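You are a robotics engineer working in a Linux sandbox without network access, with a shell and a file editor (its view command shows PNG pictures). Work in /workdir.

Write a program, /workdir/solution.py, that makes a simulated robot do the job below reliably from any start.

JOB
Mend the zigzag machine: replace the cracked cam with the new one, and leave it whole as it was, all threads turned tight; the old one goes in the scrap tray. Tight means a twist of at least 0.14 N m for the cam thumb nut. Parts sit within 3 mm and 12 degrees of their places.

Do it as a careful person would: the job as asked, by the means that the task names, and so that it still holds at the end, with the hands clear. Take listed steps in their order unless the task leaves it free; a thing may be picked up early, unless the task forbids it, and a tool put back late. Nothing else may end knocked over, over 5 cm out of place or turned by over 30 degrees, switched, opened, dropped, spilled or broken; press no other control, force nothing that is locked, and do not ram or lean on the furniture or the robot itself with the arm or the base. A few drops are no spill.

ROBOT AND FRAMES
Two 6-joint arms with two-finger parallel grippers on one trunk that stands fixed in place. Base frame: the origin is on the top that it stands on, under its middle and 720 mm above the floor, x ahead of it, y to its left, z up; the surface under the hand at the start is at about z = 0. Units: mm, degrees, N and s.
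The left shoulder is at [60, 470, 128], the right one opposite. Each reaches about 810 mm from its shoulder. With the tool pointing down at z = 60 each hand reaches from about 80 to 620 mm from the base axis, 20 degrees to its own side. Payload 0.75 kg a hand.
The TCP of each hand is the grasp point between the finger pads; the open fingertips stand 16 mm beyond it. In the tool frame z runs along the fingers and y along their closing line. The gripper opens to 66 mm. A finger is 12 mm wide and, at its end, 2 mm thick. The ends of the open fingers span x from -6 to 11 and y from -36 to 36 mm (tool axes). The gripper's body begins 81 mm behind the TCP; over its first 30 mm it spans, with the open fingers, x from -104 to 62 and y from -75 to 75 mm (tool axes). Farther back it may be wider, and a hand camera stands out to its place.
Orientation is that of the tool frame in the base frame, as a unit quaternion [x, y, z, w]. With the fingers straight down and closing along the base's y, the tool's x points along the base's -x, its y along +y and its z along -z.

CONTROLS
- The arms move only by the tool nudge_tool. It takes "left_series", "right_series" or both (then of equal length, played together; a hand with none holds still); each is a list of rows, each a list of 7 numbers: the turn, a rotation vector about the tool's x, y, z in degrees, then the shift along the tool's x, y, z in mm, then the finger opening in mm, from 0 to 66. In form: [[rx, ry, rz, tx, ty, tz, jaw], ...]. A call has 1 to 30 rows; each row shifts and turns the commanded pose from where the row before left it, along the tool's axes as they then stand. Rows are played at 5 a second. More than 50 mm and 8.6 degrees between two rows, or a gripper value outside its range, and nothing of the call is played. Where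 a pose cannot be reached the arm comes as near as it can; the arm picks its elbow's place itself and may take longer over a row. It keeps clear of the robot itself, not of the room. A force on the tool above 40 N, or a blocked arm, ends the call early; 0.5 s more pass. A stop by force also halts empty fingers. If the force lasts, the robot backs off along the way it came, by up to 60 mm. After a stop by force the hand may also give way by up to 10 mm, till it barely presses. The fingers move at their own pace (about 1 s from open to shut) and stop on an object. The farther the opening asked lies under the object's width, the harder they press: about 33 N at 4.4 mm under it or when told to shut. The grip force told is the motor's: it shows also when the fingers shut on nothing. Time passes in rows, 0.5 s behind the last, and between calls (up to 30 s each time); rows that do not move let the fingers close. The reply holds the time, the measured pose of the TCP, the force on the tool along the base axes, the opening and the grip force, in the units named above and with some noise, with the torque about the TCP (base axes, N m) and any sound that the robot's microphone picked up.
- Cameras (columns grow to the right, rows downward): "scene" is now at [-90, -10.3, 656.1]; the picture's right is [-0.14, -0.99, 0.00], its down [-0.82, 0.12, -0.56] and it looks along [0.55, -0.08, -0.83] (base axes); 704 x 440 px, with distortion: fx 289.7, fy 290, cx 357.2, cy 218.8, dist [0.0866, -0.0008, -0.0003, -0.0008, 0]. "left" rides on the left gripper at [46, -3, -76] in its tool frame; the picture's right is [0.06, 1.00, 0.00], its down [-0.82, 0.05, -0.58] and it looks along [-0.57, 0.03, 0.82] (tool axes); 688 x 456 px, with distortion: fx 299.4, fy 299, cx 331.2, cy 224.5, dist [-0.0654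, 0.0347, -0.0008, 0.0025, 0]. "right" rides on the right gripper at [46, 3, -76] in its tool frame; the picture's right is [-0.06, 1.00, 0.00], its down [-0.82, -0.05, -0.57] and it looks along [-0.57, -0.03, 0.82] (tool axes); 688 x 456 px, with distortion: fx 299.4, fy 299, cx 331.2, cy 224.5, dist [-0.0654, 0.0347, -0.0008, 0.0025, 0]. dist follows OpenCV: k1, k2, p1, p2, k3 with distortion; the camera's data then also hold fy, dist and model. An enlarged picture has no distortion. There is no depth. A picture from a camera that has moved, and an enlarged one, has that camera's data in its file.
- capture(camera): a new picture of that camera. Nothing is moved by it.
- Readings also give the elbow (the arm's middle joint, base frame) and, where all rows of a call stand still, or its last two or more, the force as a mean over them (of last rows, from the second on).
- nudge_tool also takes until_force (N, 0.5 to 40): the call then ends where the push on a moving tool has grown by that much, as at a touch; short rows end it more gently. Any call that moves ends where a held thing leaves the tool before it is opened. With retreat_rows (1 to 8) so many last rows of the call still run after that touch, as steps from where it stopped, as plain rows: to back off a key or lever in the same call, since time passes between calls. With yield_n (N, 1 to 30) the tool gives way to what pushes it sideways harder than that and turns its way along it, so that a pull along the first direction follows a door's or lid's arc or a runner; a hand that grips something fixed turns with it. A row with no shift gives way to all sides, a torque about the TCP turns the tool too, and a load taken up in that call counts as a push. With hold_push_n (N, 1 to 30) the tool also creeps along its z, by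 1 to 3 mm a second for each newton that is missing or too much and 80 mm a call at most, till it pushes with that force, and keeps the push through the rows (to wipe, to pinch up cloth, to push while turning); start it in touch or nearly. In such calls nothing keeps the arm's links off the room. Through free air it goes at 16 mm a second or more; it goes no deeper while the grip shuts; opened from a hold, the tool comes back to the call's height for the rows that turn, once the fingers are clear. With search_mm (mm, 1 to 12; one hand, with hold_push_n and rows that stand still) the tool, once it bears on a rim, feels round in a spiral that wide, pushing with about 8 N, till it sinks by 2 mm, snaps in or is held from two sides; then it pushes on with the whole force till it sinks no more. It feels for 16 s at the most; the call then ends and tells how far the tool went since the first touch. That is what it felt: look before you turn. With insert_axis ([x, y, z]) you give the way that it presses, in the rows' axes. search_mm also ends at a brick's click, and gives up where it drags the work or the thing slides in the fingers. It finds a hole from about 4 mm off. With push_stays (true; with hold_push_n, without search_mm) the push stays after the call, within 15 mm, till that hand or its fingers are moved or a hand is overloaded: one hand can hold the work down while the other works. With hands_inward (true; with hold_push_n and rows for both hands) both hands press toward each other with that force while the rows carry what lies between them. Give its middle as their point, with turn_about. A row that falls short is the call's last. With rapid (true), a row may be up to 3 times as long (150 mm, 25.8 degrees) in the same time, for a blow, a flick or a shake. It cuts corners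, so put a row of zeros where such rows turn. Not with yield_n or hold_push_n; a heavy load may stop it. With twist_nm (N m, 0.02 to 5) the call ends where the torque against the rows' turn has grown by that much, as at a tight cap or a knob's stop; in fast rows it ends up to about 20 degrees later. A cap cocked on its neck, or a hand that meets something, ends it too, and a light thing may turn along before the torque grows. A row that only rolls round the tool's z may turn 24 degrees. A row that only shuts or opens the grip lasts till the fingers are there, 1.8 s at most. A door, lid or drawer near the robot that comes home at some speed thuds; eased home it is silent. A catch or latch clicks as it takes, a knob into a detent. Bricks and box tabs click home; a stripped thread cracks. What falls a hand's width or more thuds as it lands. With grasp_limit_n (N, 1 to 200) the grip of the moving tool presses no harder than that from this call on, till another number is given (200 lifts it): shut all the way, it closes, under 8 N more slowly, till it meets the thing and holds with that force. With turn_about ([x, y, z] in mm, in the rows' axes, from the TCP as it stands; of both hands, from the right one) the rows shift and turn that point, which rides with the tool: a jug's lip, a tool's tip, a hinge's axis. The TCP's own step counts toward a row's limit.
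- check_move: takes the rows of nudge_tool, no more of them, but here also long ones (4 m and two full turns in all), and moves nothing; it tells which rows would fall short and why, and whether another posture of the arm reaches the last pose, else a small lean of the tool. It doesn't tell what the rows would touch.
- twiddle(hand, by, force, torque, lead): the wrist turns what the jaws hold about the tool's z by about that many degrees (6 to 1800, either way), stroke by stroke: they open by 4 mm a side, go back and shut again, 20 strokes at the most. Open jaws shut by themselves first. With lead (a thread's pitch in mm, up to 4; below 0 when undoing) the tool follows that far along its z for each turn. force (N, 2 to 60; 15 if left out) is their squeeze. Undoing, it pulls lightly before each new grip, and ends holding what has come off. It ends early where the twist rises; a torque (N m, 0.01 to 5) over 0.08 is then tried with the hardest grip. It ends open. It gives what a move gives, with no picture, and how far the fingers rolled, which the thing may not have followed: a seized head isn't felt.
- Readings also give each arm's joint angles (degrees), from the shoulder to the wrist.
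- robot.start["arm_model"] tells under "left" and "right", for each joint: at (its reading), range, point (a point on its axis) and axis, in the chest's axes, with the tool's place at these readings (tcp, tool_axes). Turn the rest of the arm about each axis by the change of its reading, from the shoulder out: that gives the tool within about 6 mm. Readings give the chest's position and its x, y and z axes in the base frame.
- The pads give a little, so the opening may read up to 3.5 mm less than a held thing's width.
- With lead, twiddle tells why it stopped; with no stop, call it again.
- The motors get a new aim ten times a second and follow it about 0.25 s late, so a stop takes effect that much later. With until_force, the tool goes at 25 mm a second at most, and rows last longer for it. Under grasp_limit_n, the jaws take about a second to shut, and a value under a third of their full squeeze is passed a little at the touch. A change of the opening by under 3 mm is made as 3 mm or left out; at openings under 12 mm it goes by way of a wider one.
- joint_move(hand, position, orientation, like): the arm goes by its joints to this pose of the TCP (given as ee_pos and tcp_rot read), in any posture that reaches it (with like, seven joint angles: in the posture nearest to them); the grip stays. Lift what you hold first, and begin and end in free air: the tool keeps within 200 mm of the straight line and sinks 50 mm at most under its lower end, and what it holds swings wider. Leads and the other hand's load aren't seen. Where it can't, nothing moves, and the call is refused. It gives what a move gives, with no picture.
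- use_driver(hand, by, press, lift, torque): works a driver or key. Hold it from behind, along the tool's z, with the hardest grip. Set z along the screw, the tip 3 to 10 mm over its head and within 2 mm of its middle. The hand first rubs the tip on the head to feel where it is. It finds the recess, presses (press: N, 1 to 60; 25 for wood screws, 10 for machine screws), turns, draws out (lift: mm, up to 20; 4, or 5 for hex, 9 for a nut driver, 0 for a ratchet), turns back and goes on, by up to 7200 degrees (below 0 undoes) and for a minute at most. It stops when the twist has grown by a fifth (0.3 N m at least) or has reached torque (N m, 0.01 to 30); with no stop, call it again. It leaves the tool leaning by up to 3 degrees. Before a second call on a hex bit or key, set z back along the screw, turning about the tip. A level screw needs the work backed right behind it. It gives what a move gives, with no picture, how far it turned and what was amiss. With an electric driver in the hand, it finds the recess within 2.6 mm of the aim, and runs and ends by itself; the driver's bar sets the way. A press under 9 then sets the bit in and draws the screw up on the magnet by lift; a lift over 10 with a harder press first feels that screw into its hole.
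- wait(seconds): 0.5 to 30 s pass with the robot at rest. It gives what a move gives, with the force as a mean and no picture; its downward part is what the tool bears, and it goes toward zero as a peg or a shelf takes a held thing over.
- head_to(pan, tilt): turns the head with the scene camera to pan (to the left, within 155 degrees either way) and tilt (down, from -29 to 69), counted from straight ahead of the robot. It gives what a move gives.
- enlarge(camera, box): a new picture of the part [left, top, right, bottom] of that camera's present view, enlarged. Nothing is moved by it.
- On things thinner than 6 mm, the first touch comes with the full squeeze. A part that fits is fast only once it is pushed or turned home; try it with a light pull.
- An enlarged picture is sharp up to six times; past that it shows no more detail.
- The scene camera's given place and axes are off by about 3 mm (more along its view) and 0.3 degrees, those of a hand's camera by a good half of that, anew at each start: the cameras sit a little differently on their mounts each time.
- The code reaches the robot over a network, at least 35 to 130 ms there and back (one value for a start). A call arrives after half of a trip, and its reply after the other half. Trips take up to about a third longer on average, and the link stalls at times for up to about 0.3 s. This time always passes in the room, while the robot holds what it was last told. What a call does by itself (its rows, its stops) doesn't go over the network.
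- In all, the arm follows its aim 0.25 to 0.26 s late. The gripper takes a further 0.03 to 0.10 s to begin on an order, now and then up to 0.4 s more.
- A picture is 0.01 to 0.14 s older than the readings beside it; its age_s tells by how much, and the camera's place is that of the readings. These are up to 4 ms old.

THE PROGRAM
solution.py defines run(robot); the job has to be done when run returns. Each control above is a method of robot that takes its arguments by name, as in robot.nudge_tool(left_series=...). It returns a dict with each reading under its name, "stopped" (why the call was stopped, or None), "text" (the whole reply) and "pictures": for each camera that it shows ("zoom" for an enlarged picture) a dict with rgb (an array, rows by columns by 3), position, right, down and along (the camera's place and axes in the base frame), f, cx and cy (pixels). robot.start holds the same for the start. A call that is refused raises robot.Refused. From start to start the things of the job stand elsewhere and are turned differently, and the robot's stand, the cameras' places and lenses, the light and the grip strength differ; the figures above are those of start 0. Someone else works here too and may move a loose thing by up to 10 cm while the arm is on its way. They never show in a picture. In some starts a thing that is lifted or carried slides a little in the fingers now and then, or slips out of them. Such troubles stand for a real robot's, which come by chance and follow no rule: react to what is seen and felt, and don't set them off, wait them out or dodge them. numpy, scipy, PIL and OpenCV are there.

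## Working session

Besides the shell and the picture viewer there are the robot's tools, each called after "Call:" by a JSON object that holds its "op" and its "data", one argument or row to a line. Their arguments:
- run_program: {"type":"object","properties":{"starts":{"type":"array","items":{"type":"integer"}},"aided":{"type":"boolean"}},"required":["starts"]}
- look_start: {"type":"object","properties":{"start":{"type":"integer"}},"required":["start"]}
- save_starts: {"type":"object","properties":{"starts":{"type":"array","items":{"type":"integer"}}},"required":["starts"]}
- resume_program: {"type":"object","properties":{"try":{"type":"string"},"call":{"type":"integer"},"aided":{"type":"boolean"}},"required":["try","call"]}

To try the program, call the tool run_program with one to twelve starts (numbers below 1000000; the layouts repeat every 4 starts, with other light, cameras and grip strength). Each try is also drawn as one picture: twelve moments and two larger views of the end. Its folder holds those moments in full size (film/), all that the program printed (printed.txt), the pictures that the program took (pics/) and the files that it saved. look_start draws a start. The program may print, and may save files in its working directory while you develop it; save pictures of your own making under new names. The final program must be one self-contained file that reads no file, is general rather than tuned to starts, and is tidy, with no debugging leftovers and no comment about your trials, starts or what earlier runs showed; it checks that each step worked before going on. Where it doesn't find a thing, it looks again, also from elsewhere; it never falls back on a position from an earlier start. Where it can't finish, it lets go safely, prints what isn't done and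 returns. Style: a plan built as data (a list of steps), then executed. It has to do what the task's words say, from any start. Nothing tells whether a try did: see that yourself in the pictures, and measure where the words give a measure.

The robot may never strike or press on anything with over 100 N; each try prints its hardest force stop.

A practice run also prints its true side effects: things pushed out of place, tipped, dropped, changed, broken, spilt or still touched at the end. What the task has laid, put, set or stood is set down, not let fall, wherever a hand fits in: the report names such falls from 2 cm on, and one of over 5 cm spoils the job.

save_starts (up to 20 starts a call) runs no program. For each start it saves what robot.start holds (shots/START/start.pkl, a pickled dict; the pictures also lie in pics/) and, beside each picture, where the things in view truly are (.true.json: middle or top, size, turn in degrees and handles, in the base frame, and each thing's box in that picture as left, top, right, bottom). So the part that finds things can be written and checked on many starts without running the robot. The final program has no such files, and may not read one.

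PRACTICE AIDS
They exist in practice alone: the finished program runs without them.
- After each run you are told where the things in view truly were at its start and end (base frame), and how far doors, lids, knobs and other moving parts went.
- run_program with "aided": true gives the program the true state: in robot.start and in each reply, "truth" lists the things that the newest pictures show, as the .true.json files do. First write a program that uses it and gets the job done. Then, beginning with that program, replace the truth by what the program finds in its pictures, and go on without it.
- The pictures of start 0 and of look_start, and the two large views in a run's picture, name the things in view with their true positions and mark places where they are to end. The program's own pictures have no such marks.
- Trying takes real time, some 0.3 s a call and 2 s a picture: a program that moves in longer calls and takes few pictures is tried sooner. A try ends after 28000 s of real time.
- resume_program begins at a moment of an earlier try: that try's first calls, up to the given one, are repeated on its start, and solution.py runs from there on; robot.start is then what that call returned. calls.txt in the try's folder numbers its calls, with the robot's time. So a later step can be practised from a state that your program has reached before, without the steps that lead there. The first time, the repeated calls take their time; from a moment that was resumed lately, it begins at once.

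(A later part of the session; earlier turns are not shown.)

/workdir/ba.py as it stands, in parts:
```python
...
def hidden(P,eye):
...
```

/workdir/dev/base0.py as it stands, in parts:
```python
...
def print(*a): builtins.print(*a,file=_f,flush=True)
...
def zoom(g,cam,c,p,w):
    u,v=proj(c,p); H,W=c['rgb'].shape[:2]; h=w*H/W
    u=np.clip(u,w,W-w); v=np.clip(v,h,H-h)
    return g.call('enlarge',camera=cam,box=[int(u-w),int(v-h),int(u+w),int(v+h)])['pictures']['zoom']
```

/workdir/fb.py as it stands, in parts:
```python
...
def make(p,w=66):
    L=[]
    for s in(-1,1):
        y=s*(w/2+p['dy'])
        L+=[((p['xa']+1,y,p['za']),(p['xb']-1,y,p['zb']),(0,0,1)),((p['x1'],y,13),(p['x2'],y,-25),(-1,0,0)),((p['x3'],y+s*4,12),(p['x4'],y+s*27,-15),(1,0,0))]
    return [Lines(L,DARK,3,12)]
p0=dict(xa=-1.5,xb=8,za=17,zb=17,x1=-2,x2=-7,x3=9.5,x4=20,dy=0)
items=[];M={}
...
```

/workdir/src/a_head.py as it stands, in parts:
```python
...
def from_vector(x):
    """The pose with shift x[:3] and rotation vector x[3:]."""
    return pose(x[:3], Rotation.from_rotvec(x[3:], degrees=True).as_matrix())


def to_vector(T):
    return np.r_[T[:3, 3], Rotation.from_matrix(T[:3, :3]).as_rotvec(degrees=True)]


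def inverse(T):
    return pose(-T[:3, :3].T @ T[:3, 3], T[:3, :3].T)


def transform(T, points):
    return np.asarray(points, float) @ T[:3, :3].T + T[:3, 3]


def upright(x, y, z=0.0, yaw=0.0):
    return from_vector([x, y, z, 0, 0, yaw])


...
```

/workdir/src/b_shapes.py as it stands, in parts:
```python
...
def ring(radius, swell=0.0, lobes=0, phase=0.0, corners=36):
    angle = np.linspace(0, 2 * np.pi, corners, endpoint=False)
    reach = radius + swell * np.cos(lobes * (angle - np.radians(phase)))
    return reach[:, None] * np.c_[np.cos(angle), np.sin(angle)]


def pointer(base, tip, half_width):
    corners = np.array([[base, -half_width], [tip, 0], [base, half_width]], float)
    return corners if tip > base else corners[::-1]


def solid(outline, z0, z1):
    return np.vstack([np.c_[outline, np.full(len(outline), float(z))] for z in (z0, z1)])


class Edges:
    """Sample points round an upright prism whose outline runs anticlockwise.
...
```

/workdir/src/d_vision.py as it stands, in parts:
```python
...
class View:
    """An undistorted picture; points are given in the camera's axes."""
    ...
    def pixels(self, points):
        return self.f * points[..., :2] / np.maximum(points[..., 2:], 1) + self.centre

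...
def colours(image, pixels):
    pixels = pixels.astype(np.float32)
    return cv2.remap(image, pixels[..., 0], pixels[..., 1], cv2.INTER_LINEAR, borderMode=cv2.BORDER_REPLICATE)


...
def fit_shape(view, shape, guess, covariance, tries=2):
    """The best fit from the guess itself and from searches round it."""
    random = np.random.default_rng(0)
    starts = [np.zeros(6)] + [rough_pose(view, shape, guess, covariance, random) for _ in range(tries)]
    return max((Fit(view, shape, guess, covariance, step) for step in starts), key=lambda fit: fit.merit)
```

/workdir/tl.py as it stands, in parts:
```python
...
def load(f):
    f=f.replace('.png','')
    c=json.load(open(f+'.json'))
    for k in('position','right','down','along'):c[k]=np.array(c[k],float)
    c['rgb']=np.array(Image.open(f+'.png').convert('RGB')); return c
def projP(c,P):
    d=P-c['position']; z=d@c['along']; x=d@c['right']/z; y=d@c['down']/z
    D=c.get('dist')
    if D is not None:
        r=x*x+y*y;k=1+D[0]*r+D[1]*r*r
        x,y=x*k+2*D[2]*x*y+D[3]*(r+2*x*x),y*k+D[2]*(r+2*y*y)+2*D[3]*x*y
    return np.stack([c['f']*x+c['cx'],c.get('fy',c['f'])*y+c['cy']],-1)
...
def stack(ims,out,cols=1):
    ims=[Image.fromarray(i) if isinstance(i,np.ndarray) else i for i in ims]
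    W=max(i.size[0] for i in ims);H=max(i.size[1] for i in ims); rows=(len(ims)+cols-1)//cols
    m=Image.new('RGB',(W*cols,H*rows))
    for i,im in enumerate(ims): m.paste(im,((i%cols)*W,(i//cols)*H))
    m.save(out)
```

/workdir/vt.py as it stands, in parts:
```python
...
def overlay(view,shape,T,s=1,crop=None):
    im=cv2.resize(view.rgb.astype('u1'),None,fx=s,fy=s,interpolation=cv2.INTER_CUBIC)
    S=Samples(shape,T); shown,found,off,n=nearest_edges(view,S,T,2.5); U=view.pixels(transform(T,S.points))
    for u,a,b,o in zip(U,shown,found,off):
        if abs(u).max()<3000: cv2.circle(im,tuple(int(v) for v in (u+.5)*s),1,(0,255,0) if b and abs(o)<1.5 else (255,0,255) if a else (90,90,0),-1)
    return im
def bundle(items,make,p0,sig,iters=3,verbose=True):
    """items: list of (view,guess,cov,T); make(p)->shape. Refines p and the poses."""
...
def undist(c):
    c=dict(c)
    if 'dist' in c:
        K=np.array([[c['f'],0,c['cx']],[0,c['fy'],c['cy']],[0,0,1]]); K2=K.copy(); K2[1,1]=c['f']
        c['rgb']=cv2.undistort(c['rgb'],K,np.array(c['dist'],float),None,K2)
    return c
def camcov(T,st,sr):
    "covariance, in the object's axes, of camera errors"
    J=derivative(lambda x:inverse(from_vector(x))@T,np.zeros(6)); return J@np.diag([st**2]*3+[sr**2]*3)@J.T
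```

```bash
cd /workdir; sed -i "s/((p\['x3'\],y+s\*4,12),(p\['x4'\],y+s\*27,-15),(1,0,0))/((p['x3'],y+s*5.5,13),(p['x4'],y+s*23,-20),(1,0,0))/; s/x3=9.5,x4=20/x3=8.3,x4=14/" fb.py; python3 fb.py | sed -n 3,4p
cat > db.py <<'EOF'
from vt import *
def deck(p):
    return [Edges(box(-p['dx'],p['dx'],p['dy0'],p['dy0']+276),p['dzb'],p['dz'],NOT_BLUE,8,(14,44),rounding=1.5,margin=3,weight=.6),
      Edges(box(p['bx0'],p['bx1'],p['by0'],p['by1']),p['z'],p['bz'],YELLOW,2,(3,16),rounding=.8,margin=.7),
      Edges(pointer(p['tx0'],p['tx1'],p['tw']),p['z'],p['z'],RED,2,(5,),margin=1.5),
      Edges(ring(p['hr'],corners=16),245,245,DARK,1.2)]
def hide(view,T,opening=66):
    view.hide(transform(T,solid(ring(23.5),201,225)));view.hide(transform(T,solid(box(8,32,62,182),196,212)))
def fingers(w):
    return [np.array([(x,s*(w/2+y),z) for x,y,z in((-2,0,17),(8,0,17),(8.5,3.5,17),(16,30,-30),(25,70,-35),(-14,0,-60),(-14,70,-60))]) for s in(-1,1)]
MOUNT={'left':from_vector([46.52,-2.72,-75.93,-28.1,-26.44,83.62]),'right':from_vector([46.46,2.77,-76.1,-26.89,-28.53,90.2])}
if __name__=='__main__':
    p0=dict(dx=40.5,dy0=-85.5,dz=196,dzb=190,z=196,bx0=-17.5,bx1=-12.5,by0=41,by1=155,bz=200,tx0=-36,tx1=-26,tw=5,hr=3.4)
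    items=[];nm=[]
    for run in('006_start0','006_start1'):
        fs=sorted(glob.glob(f'runs/{run}/pics/*zoom.png'))
        for k,f in enumerate(fs):
            if k in(0,4):continue
            v=View(load(f)); g=inverse(v.given)@upright(195,5)
            if k>4:
                h='left' if k<15 else 'right'
                for F in fingers(66): v.hide(transform(inverse(MOUNT[h]),F))
                cov=camcov(g,6,2.5)
            else: cov=camcov(g,3,.3)
            sh=deck(p0)+[Edges(ring(21.2,1.3,4),217,225,BLUE,4)]
            ft=fit_shape(v,sh,g,cov); hole=v.hidden.copy()
            hide(v,ft.pose); cv2.fillConvexPoly(v.hidden,cv2.convexHull(v.pixels(transform(ft.pose,solid(ring(7),245,245))).astype('i4')),0)
            e=upright(195,5)@inverse(ft.pose); 
            print(f[5:],round(ft.support,2),np.round(ft.shares,2),e[:3,3]-v.given[:3,3],to_vector(e@inverse(v.given))[3:])
            if ft.support>.45: items.append((v,g,cov,ft.pose)); nm.append(f)
    p,Ts=bundle(items,deck,p0,{k:1.5 for k in p0},5)
    for f,it,T in zip(nm,items,Ts):
        e=upright(195,5)@inverse(T); v=it[0]
        if v.given[2,3]>600:print(f[5:],e[:3,3]-v.given[:3,3],to_vector(e@inverse(v.given))[3:])
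    xs=[np.r_[(upright(195,5)@inverse(T))[:3,3]-it[0].given[:3,3],to_vector(upright(195,5)@inverse(T)@inverse(it[0].given))[3:]] for it,T in zip(items,Ts)]
    pickle.dump((nm,xs,p),open('ba0.pkl','wb'))
EOF
time python3 db.py; python3 an2.py | grep -v "^   "
```

```text
{'xa': (-1.5, 3.0), 'xb': (8.0, 3.0), 'za': (16.95, 0.24), 'zb': (16.85, 0.24), 'x1': (-2.23, 0.24), 'x2': (-8.64, 0.24), 'x3': (8.65, 0.25), 'x4': (14.38, 0.25)} support,res [0.99 0.13] min [0.93 0.06]
[ 0.41 -0.21  0.5   0.01 -0.1  -0.01] [-0.26 -0.2   0.13  0.01  0.11  0.01] [1.04 0.98 1.84 0.03 0.13 0.1 ]
006_start0/pics/026_zoom.png 0.66 [0.44 0.95 1.   1.   0.47] [-4.1   1.68  1.65] [0.01 0.3  0.31]
006_start0/pics/027_zoom.png 0.58 [0.54 0.78 1.   0.88 0.28] [-4.82  0.23  2.47] [0.25 0.27 0.26]
006_start0/pics/028_zoom.png 0.66 [0.33 1.   0.   0.   0.  ] [-3.99  1.09 -0.15] [0.19 0.21 0.24]
006_start0/pics/031_zoom.png 0.88 [0.86 1.   1.   0.81 0.75] [2.02 8.59 5.18] [-2.51  5.64  0.28]
006_start0/pics/033_zoom.png 0.87 [0.85 0.88 1.   1.   0.78] [4.29 6.09 6.06] [-1.52  5.9   0.34]
006_start0/pics/035_zoom.png 0.74 [0.54 0.   1.   1.   0.78] [4.88 5.52 6.03] [-1.1   6.26 -0.  ]
006_start0/pics/038_zoom.png 0.76 [0.56 0.   1.   1.   0.81] [5.07 5.32 5.92] [-1.16  6.27 -0.09]
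006_start0/pics/040_zoom.png 0.9 [0.76 1.   1.   1.   0.92] [6.81 6.13 5.19] [-0.84  5.58 -0.55]
006_start0/pics/042_zoom.png 0.82 [0.72 1.   1.   1.   0.72] [2.61 6.52 5.97] [-1.18  5.61  0.62]
006_start0/pics/044_zoom.png 0.86 [0.77 1.   1.   1.   0.81] [4.57 6.   8.53] [-1.36  6.22  0.52]
006_start0/pics/047_zoom.png 0.87 [0.85 0.87 1.   1.   0.81] [5.08 5.83 6.21] [-1.44  5.88  0.49]
006_start0/pics/049_zoom.png 0.74 [0.42 0.   1.   1.   0.78] [3.41 4.58 6.57] [-1.1   6.46  0.44]
006_start0/pics/051_zoom.png 0.39 [0.2  0.   0.   0.75 0.35] [3.69 3.31 7.21] [ 0.06  5.68 -0.87]
006_start0/pics/057_zoom.png 0.92 [0.99 0.97 1.   0.75 0.75] [-2.75  2.94 -2.48] [1.61 0.33 2.73]
006_start0/pics/060_zoom.png 0.92 [0.97 0.95 1.   1.   0.69] [-1.9   3.39 -3.66] [1.66 0.6  2.76]
006_start0/pics/062_zoom.png 0.87 [0.95 0.92 0.4  1.   0.83] [-2.07  4.14 -4.34] [1.64 0.3  2.76]
006_start0/pics/064_zoom.png 0.89 [0.97 0.92 0.6  1.   0.83] [-1.88  4.36 -3.85] [1.69 0.22 2.73]
006_start0/pics/066_zoom.png 0.95 [0.97 0.92 1.   1.   0.92] [-2.16  4.18 -4.45] [1.8  0.31 2.85]
006_start0/pics/068_zoom.png 0.85 [0.97 0.92 1.   1.   0.5 ] [-3.62  4.95 -2.92] [ 1.74 -0.01  2.52]
006_start0/pics/071_zoom.png 0.86 [0.98 1.   1.   1.   0.58] [-2.13  3.7  -2.88] [0.94 0.17 2.96]
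006_start0/pics/073_zoom.png 0.94 [0.98 1.   1.   1.   0.75] [-2.12  3.72 -3.43] [1.63 0.6  2.72]
006_start0/pics/075_zoom.png 0.82 [0.97 0.92 1.   0.94 0.42] [-2.81  4.34 -1.84] [ 1.28 -0.68  2.42]
006_start0/pics/077_zoom.png 0.63 [0.97 0.58 0.   0.88 0.26] [-2.78  5.02 -1.88] [ 1.02 -0.51  2.09]
006_start1/pics/027_zoom.png 0.65 [0.44 1.   1.   1.   0.39] [ 0.71  0.25 -0.54] [ 0.02  0.04 -0.14]
006_start1/pics/028_zoom.png 0.59 [0.59 0.8  1.   0.94 0.25] [ 1.08 -1.95  0.75] [ 0.34  0.13 -0.15]
006_start1/pics/029_zoom.png 0.63 [0.29 1.   0.   0.   0.  ] [-0.3  -0.08  0.21] [ 0.02 -0.03 -0.13]
006_start1/pics/032_zoom.png 0.89 [0.88 1.   1.   0.81 0.78] [2.64 2.94 2.63] [0.63 1.23 1.93]
006_start1/pics/034_zoom.png 0.87 [0.86 0.87 1.   1.   0.78] [3.36 0.76 3.09] [1.21 1.28 1.99]
006_start1/pics/037_zoom.png 0.85 [0.62 0.   1.   1.   0.92] [4.43 2.07 0.94] [0.87 1.69 1.14]
006_start1/pics/039_zoom.png 0.84 [0.58 0.   1.   1.   0.92] [4.43 2.23 0.67] [0.75 1.62 0.98]
006_start1/pics/041_zoom.png 0.93 [0.81 1.   1.   1.   0.97] [3.54 1.67 2.43] [1.2  1.05 1.66]
006_start1/pics/043_zoom.png 0.82 [0.73 0.57 1.   1.   0.78] [3.16 2.06 1.64] [1.38 1.33 1.51]
006_start1/pics/046_zoom.png 0.84 [0.67 0.   1.   1.   0.86] [4.55 0.88 1.48] [0.81 1.67 1.66]
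006_start1/pics/048_zoom.png 0.86 [0.82 0.86 1.   1.   0.78] [ 3.61 -0.06  3.14] [1.5  1.37 1.99]
006_start1/pics/050_zoom.png 0.74 [0.43 0.   1.   1.   0.75] [5.32 2.49 0.41] [0.71 2.11 0.26]
006_start1/pics/052_zoom.png 0.4 [0.12 0.   0.   1.   0.28] [6.56 0.38 1.6 ] [ 2.32  1.54 -1.8 ]
006_start1/pics/059_zoom.png 0.89 [0.92 0.95 1.   0.75 0.78] [-2.4  -3.07  5.07] [ 0.54  1.06 -2.07]
006_start1/pics/061_zoom.png 0.93 [0.99 0.92 1.   1.   0.75] [-1.54 -3.7   5.57] [ 0.39  1.31 -2.08]
006_start1/pics/063_zoom.png 0.88 [0.99 0.92 0.4  1.   0.83] [-1.21 -4.01  3.29] [ 0.71  1.75 -1.92]
006_start1/pics/065_zoom.png 0.87 [0.96 0.92 0.4  1.   0.83] [-1.26 -3.66  3.1 ] [ 0.78  1.71 -1.98]
006_start1/pics/067_zoom.png 0.95 [0.98 0.92 1.   1.   0.89] [-0.86 -4.37  4.74] [ 0.38  1.06 -1.89]
006_start1/pics/070_zoom.png 0.85 [0.96 0.95 1.   1.   0.5 ] [-0.09 -5.24  4.76] [ 0.2   1.48 -2.14]
006_start1/pics/072_zoom.png 0.87 [1.   0.85 1.   1.   0.67] [-2.55 -1.6   4.72] [ 0.45  1.5  -2.  ]
006_start1/pics/074_zoom.png 0.92 [0.99 0.92 1.   1.   0.69] [-1.1  -3.23  5.37] [ 0.5   1.26 -2.13]
006_start1/pics/077_zoom.png 0.84 [0.94 0.92 0.33 0.94 0.81] [-2.21 -3.87  2.52] [ 0.85  2.11 -1.95]
006_start1/pics/079_zoom.png 0.66 [0.93 0.58 0.   0.88 0.43] [-2.6  -3.95  3.71] [ 0.39  2.22 -2.29]
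{'dx': (40.41, 0.03), 'dy0': (-85.36, 0.06), 'dz': (196.99, 0.13), 'dzb': (189.77, 0.26), 'z': (197.48, 0.06), 'bx0': (-17.82, 0.02), 'bx1': (-12.58, 0.03), 'by0': (40.58, 0.05), 'by1': (154.75, 0.1), 'bz': (201.5, 0.08), 'tx0': (-36.2, 0.03), 'tx1': (-26.14, 0.08), 'tw': (4.89, 0.04), 'hr': (3.42, 0.01)} support,res [0.9  0.13] min [0.71 0.08]
006_start0/pics/026_zoom.png [-4.84  1.1   1.65] [0.14 0.18 0.23]
006_start0/pics/027_zoom.png [-5.63  0.5   0.97] [0.21 0.07 0.25]
006_start0/pics/028_zoom.png [-3.19  1.96 -0.27] [0.17 0.22 0.23]
006_start1/pics/027_zoom.png [ 0.23 -0.51 -0.33] [ 0.15 -0.04 -0.19]
006_start1/pics/028_zoom.png [ 0.01 -1.21 -1.29] [ 0.26 -0.12 -0.18]
006_start1/pics/029_zoom.png [-0.49 -0.81  0.8 ] [ 0.18 -0.04 -0.23]
scene [-4.84  1.1   1.65  0.14  0.18  0.23]
scene [-5.63  0.5   0.97  0.21  0.07  0.25]
scene [-3.19  1.96 -0.27  0.17  0.22  0.23]
006_start0 left [-2.49 -1.19  0.37  6.37  0.7   0.17  0.35  0.36  0.38  0.18 -0.08 -0.01]
006_start0 right [ 0.31 -0.31  0.46  0.96 -1.68 -2.11  0.1   1.03  2.21  0.05 -0.15 -0.04]
scene [ 0.23 -0.51 -0.33  0.15 -0.04 -0.19]
scene [ 0.01 -1.21 -1.29  0.26 -0.12 -0.18]
scene [-0.49 -0.81  0.8   0.18 -0.04 -0.23]
006_start1 left [-0.87 -0.12  0.04  0.94  0.93  1.38 -0.09  0.29 -1.58  0.11  0.01 -0.02]
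006_start1 right [-0.48 -0.48  0.19  1.3   0.09  2.01  2.72 -0.12 -2.55 -0.17 -0.08  0.03]
real	2m13.244s
user	3m14.051s
sys	0m8.360s
```

```bash
cd /workdir; cat > /tmp/x.py <<'EOF'
import sys; sys.path.insert(0,'/workdir')
from vt import *
from db import fingers,MOUNT
def cover(p):
    return [Edges(box(-p['w'],p['w'],-p['l'],p['l']),0,p['h'],CREAM,12,(8,36),rounding=p['r'],margin=16),
            Edges(box(-p['hw'],p['hw'],-p['hl'],p['hl']),80,80,DARK,4,(3,10),margin=2.5,weight=.5)]
p0=dict(w=45,l=142.5,h=64,r=8,hw=6,hl=34)
items=[]
for f,h,w,T in [('runs/006_start0/pics/003_zoom',0,0,0),('runs/006_start1/pics/003_zoom',0,0,0),('runs/003_start2/pics/009_zoom',0,0,0),('runs/004_start0/pics/009_left','left',66,0),('runs/005_start0/pics/008_left','left',45,0),('runs/005_start0/pics/012_left','left',45,0),('runs/006_start0/pics/010_left','left',55,0),(glob.glob('runs/006_start1/pics/01*_left.png')[0],'left',55,0),('runs/006_start0/pics/031_zoom','left',66,upright(394,253,0,5))]:
    v=View(undist(load(f))); g=inverse(v.given)@(upright(195,57.5,190) if np.isscalar(T) else T)
    if h:
        for F in fingers(w): v.hide(transform(inverse(MOUNT[h]),F))
    cov=camcov(g,6,2.5) if h else camcov(g,3,.3)
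    ft=fit_shape(v,cover(p0),g,cov,1); items.append((v,g,cov,ft.pose))
p,Ts=bundle(items,cover,p0,dict(w=.5,l=.5,h=3,r=3,hw=2,hl=2),5)
for it,T in zip(items,Ts):
    v=it[0]; e=v.given@it[1]@inverse(T); print(e[:3,3]-v.given[:3,3],to_vector(e@inverse(v.given))[3:])
ims=[overlay(items[i][0],cover(p),Ts[i]) for i in(0,4,5,8)]
stack(ims,'pics/m.png',2)
a=load('runs/005_start0/pics/034_zoom'); th=np.radians(np.arange(0,360,2)); r=np.arange(17,26,.05)
c=np.array([171.5,315.0]); 
P=np.stack([c[0]+np.outer(np.cos(th),r),c[1]+np.outer(np.sin(th),r),np.full((180,len(r)),8.)],-1); I=colours(a['rgb'].astype('f4'),projP(a,P))[...,0]
R=r[np.argmin(ndimage.gaussian_filter1d(I,3,axis=1,order=1),1)]; F=np.fft.rfft(R)/90
for k in np.argsort(-abs(F))[:6]: print(k,round(abs(F[k]),2),(-np.degrees(np.angle(F[k]))/max(k,1)-25)%(360/max(k,1)))
print(np.round(np.roll(R,-12)[:45],1))
EOF
python3 /tmp/x.py
```

```text
{'w': (43.59, 0.19), 'l': (141.72, 0.35), 'h': (64.21, 0.49), 'r': (7.04, 0.99), 'hw': (5.66, 0.04), 'hl': (34.1, 0.23)} support,res [0.88 0.16] min [0.82 0.1 ]
[-4.47  1.75  5.52] [0.11 0.26 0.17]
[ 0.09 -1.06  3.52] [ 0.22 -0.01 -0.23]
[-2.63  1.13  5.66] [-0.02  0.1   0.13]
[3.08 3.61 8.58] [-2.34  7.06  0.98]
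[4.53 4.33 7.58] [-2.23  7.08  0.79]
[2.42 7.28 8.57] [-2.47  6.9   1.58]
[ 3.89 11.17  6.6 ] [-3.27  6.92  1.04]
[4.91 0.52 3.85] [0.74 2.78 2.06]
[-7.04  1.22  4.36] [-1.1   4.36  1.39]
0 43.64 335.0
9 1.25 29.83204086268239
27 0.14 9.851895086071467
1 0.12 314.2809440424768
45 0.05 1.9309771756528988
2 0.04 153.91247670293893
[22.1 21.6 21.2 20.8 20.8 20.8 20.8 20.9 20.9 21.4 21.7 22.2 22.6 23.  22.9 23.  23.  23.  22.8 22.4 21.9 21.5 21.  20.8 20.7 20.7 20.7 20.7 20.9 21.2 21.7 22.1 22.5 22.8 22.8 22.9 22.9 22.8 22.7
 22.3 21.9 21.5 21.  20.6 20.6]
```

View /workdir/pics/m.png

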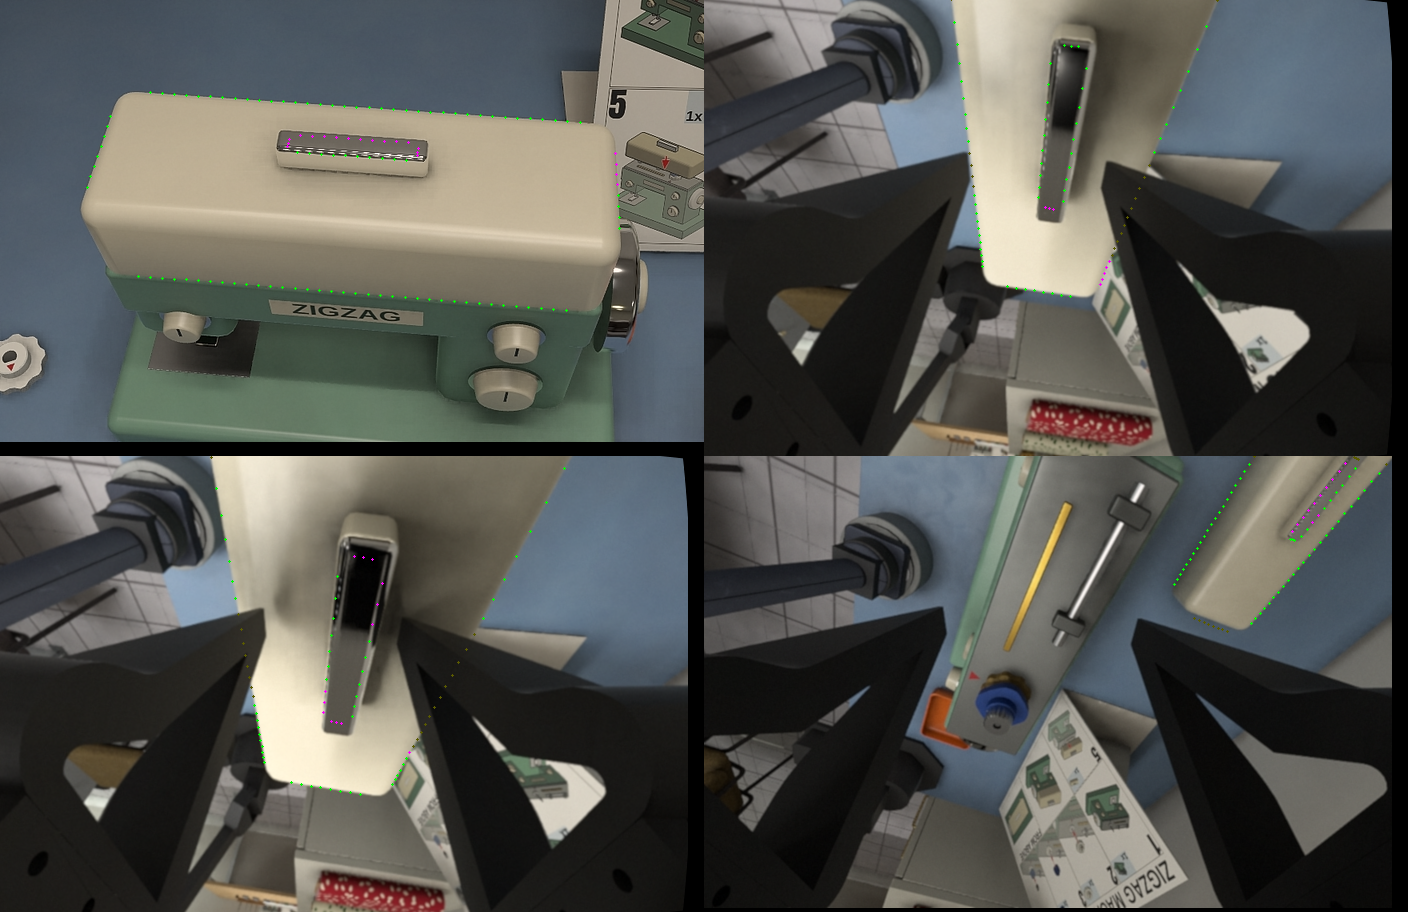

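```bash
cd /workdir; ls -la . src dev runs; cat src/a_head.py src/b_shapes.py
```

```text
.:
total 92
drwxr-xr-x  8 agent agent 4096 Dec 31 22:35 .
drwxr-xr-x 22 root  root  4096 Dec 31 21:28 ..
-rw-r--r--  1 agent agent  893 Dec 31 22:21 an1.py
-rw-r--r--  1 agent agent 1657 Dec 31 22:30 an2.py
-rw-r--r--  1 agent agent 1334 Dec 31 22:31 an3.py
-rw-r--r--  1 agent agent 5777 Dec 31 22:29 ba.py
-rw-r--r--  1 agent agent 5351 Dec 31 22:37 ba0.pkl
-rw-r--r--  1 agent agent 3705 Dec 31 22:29 ba2.py
-rw-r--r--  1 agent agent 2407 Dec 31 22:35 db.py
drwxr-xr-x  2 agent agent 4096 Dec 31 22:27 dev
-rw-r--r--  1 agent agent 1252 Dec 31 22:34 fb.py
-rw-r--r--  1 agent agent  697 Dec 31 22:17 mont.py
drwxr-xr-x  2 agent agent 4096 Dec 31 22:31 pics
drwxr-xr-x 10 agent agent 4096 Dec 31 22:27 runs
drwxr-xr-x 22 agent agent 4096 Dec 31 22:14 shots
-rw-r--r--  1 agent agent 5708 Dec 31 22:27 solution.py
drwxr-xr-x  2 agent agent 4096 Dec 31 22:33 src
drwxr-xr-x  3 agent agent 4096 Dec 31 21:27 start0
-rw-r--r--  1 agent agent 1844 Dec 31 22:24 tl.py
-rw-r--r--  1 agent agent 2643 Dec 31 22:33 vt.py

dev:
total 32
drwxr-xr-x 2 agent agent 4096 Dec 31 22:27 .
drwxr-xr-x 8 agent agent 4096 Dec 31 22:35 ..
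-rw-r--r-- 1 agent agent 2890 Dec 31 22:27 base0.py
-rw-r--r-- 1 agent agent 1392 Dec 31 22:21 kin.py
-rw-r--r-- 1 agent agent 1220 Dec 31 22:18 t1.py
-rw-r--r-- 1 agent agent 1918 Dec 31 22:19 t2.py
-rw-r--r-- 1 agent agent 2095 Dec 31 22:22 t3.py
-rw-r--r-- 1 agent agent 1426 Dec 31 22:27 t4.py

runs:
total 40
drwxr-xr-x 10 agent agent 4096 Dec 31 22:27 .
drwxr-xr-x  8 agent agent 4096 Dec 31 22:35 ..
drwxr-xr-x  3 agent agent 4096 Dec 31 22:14 002_start1
drwxr-xr-x  4 agent agent 4096 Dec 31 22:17 003_start2
drwxr-xr-x  4 agent agent 4096 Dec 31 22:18 004_start0
drwxr-xr-x  4 agent agent 4096 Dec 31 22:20 005_start0
drwxr-xr-x  4 agent agent 4096 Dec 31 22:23 006_start0
drwxr-xr-x  4 agent agent 4096 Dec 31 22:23 006_start1
drwxr-xr-x  4 agent agent 4096 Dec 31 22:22 006_start2
drwxr-xr-x  4 agent agent 4096 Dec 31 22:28 007_start2

src:
total 24
drwxr-xr-x 2 agent agent 4096 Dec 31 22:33 .
drwxr-xr-x 8 agent agent 4096 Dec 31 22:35 ..
-rw-r--r-- 1 agent agent 1872 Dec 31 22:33 a_head.py
-rw-r--r-- 1 agent agent 3318 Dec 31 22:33 b_shapes.py
-rw-r--r-- 1 agent agent 7373 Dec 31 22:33 d_vision.py
"""Mend the zigzag machine: swap the cracked cam for the new one and close the machine again.

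Lengths are in mm and angles in degrees. A pose is a 4 x 4 matrix; a thing's origin is the middle of
its foot, with z up. The arms' readings are some degrees off, so every picture of a known shape is
also used to calibrate the camera and the arm that took it.
"""
import cv2
import numpy as np
from scipy import ndimage
from scipy.spatial.transform import Rotation


# ---------------------------------------------------------------------------- poses

def pose(place=(0, 0, 0), axes=None):
    T = np.eye(4)
    T[:3, 3] = place
    if axes is not None:
        T[:3, :3] = axes
    return T


def from_vector(x):
    """The pose with shift x[:3] and rotation vector x[3:]."""
    return pose(x[:3], Rotation.from_rotvec(x[3:], degrees=True).as_matrix())


def to_vector(T):
    return np.r_[T[:3, 3], Rotation.from_matrix(T[:3, :3]).as_rotvec(degrees=True)]


def inverse(T):
    return pose(-T[:3, :3].T @ T[:3, 3], T[:3, :3].T)


def transform(T, points):
    return np.asarray(points, float) @ T[:3, :3].T + T[:3, 3]


def upright(x, y, z=0.0, yaw=0.0):
    return from_vector([x, y, z, 0, 0, yaw])


def shifted(T, x=0.0, y=0.0, z=0.0):
    """T moved along the base's axes."""
    return pose((x, y, z)) @ T


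def yaw_of(T):
    return np.degrees(np.arctan2(T[1, 0] - T[0, 1], T[0, 0] + T[1, 1]))


def tilt_of(T):
    return np.degrees(np.arccos(np.clip(T[2, 2], -1, 1)))


def wrapped(angle):
    return (angle + 180) % 360 - 180


def unit(v):
    return v / np.linalg.norm(v, axis=-1, keepdims=True)


def derivative(function, x, step=0.01):
    """How the pose function(x) shifts and turns, in its own axes, with each element of x."""
    back = inverse(function(x))
    return np.array([to_vector(back @ function(x + step * e)) for e in np.eye(len(x))]).T / step


# ---------------------------------------------------------------------------- shapes

# Weights of red, green and blue that are larger just inside an edge than just outside it.
BRIGHT, DARK = (.33, .34, .33), (-.33, -.34, -.33)
NOT_BLUE, CREAM = (1.5, -.9, -.6), (1, 0, -.6)
RED, YELLOW, BLUE = (1, -.6, -.4), (.7, .2, -1), (-.7, -.7, .8)


def box(x0, x1, y0, y1):
    return np.array([[x0, y0], [x1, y0], [x1, y1], [x0, y1]], float)


def ring(radius, swell=0.0, lobes=0, phase=0.0, corners=36):
    angle = np.linspace(0, 2 * np.pi, corners, endpoint=False)
    reach = radius + swell * np.cos(lobes * (angle - np.radians(phase)))
    return reach[:, None] * np.c_[np.cos(angle), np.sin(angle)]


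def pointer(base, tip, half_width):
    corners = np.array([[base, -half_width], [tip, 0], [base, half_width]], float)
    return corners if tip > base else corners[::-1]


def solid(outline, z0, z1):
    return np.vstack([np.c_[outline, np.full(len(outline), float(z))] for z in (z0, z1)])


class Edges:
    """Sample points round an upright prism whose outline runs anticlockwise.

    counts: points for each side. depth: how far inside and outside an edge its colours hold.
    show: "outline" (against the background), "top" (the whole top edge), "near" (the top edge of
    the sides that face the camera) or "far" (that of the others).
    """

    def __init__(self, outline, z0, z1, cue, depth, counts=(1,), show="outline", rounding=0.0, margin=0.0, weight=1.0):
        points, along = [], []
        for i, (a, b) in enumerate(zip(outline, np.roll(outline, -1, 0))):
            n, way = counts[i % len(counts)], unit(b - a)
            a, b = a + margin * way, b - margin * way
            points += [a + (b - a) * (k + .5) / n for k in range(n)]
            along += [way] * n
        self.points, self.along = np.c_[points, np.zeros(len(points))], np.c_[along, np.zeros(len(points))]
        self.out = np.cross(self.along, [0, 0, 1])
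        self.z0, self.z1, self.cue, self.depth = z0, z1, cue, depth
        self.show, self.rounding, self.weight = show, rounding, weight

    def seen_from(self, eye):
        """The points as they show from there, and which of them show."""
        facing = ((eye - self.points) * self.out).sum(1) > 0
        core = self.points - self.rounding * self.out + [0, 0, self.z1 - self.rounding]
        across = unit(np.cross(self.along, eye - core))
        across *= np.sign((across * self.out).sum(1))[:, None]
        points = core + self.rounding * across
        if self.show == "outline":
            points[facing] = self.points[facing] + [0, 0, self.z0]
        return points, {"near": facing, "far": ~facing}.get(self.show, np.ones(len(points), bool))


class Lines:
    """Sample points on straight edges, each given as (start, end, outward direction)."""

    def __init__(self, lines, cue, depth, count):
        share = (np.arange(count)[:, None] + .5) / count
        lines = np.array(lines, float)
        self.points = np.vstack([a + (b - a) * share for a, b, _ in lines])
        self.along = np.repeat(unit(lines[:, 1] - lines[:, 0]), count, 0)
        self.out = np.repeat(lines[:, 2], count, 0)
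        self.cue, self.depth, self.weight = cue, depth, 1.0

    def seen_from(self, eye):
        return self.points, np.ones(len(self.points), bool)
```

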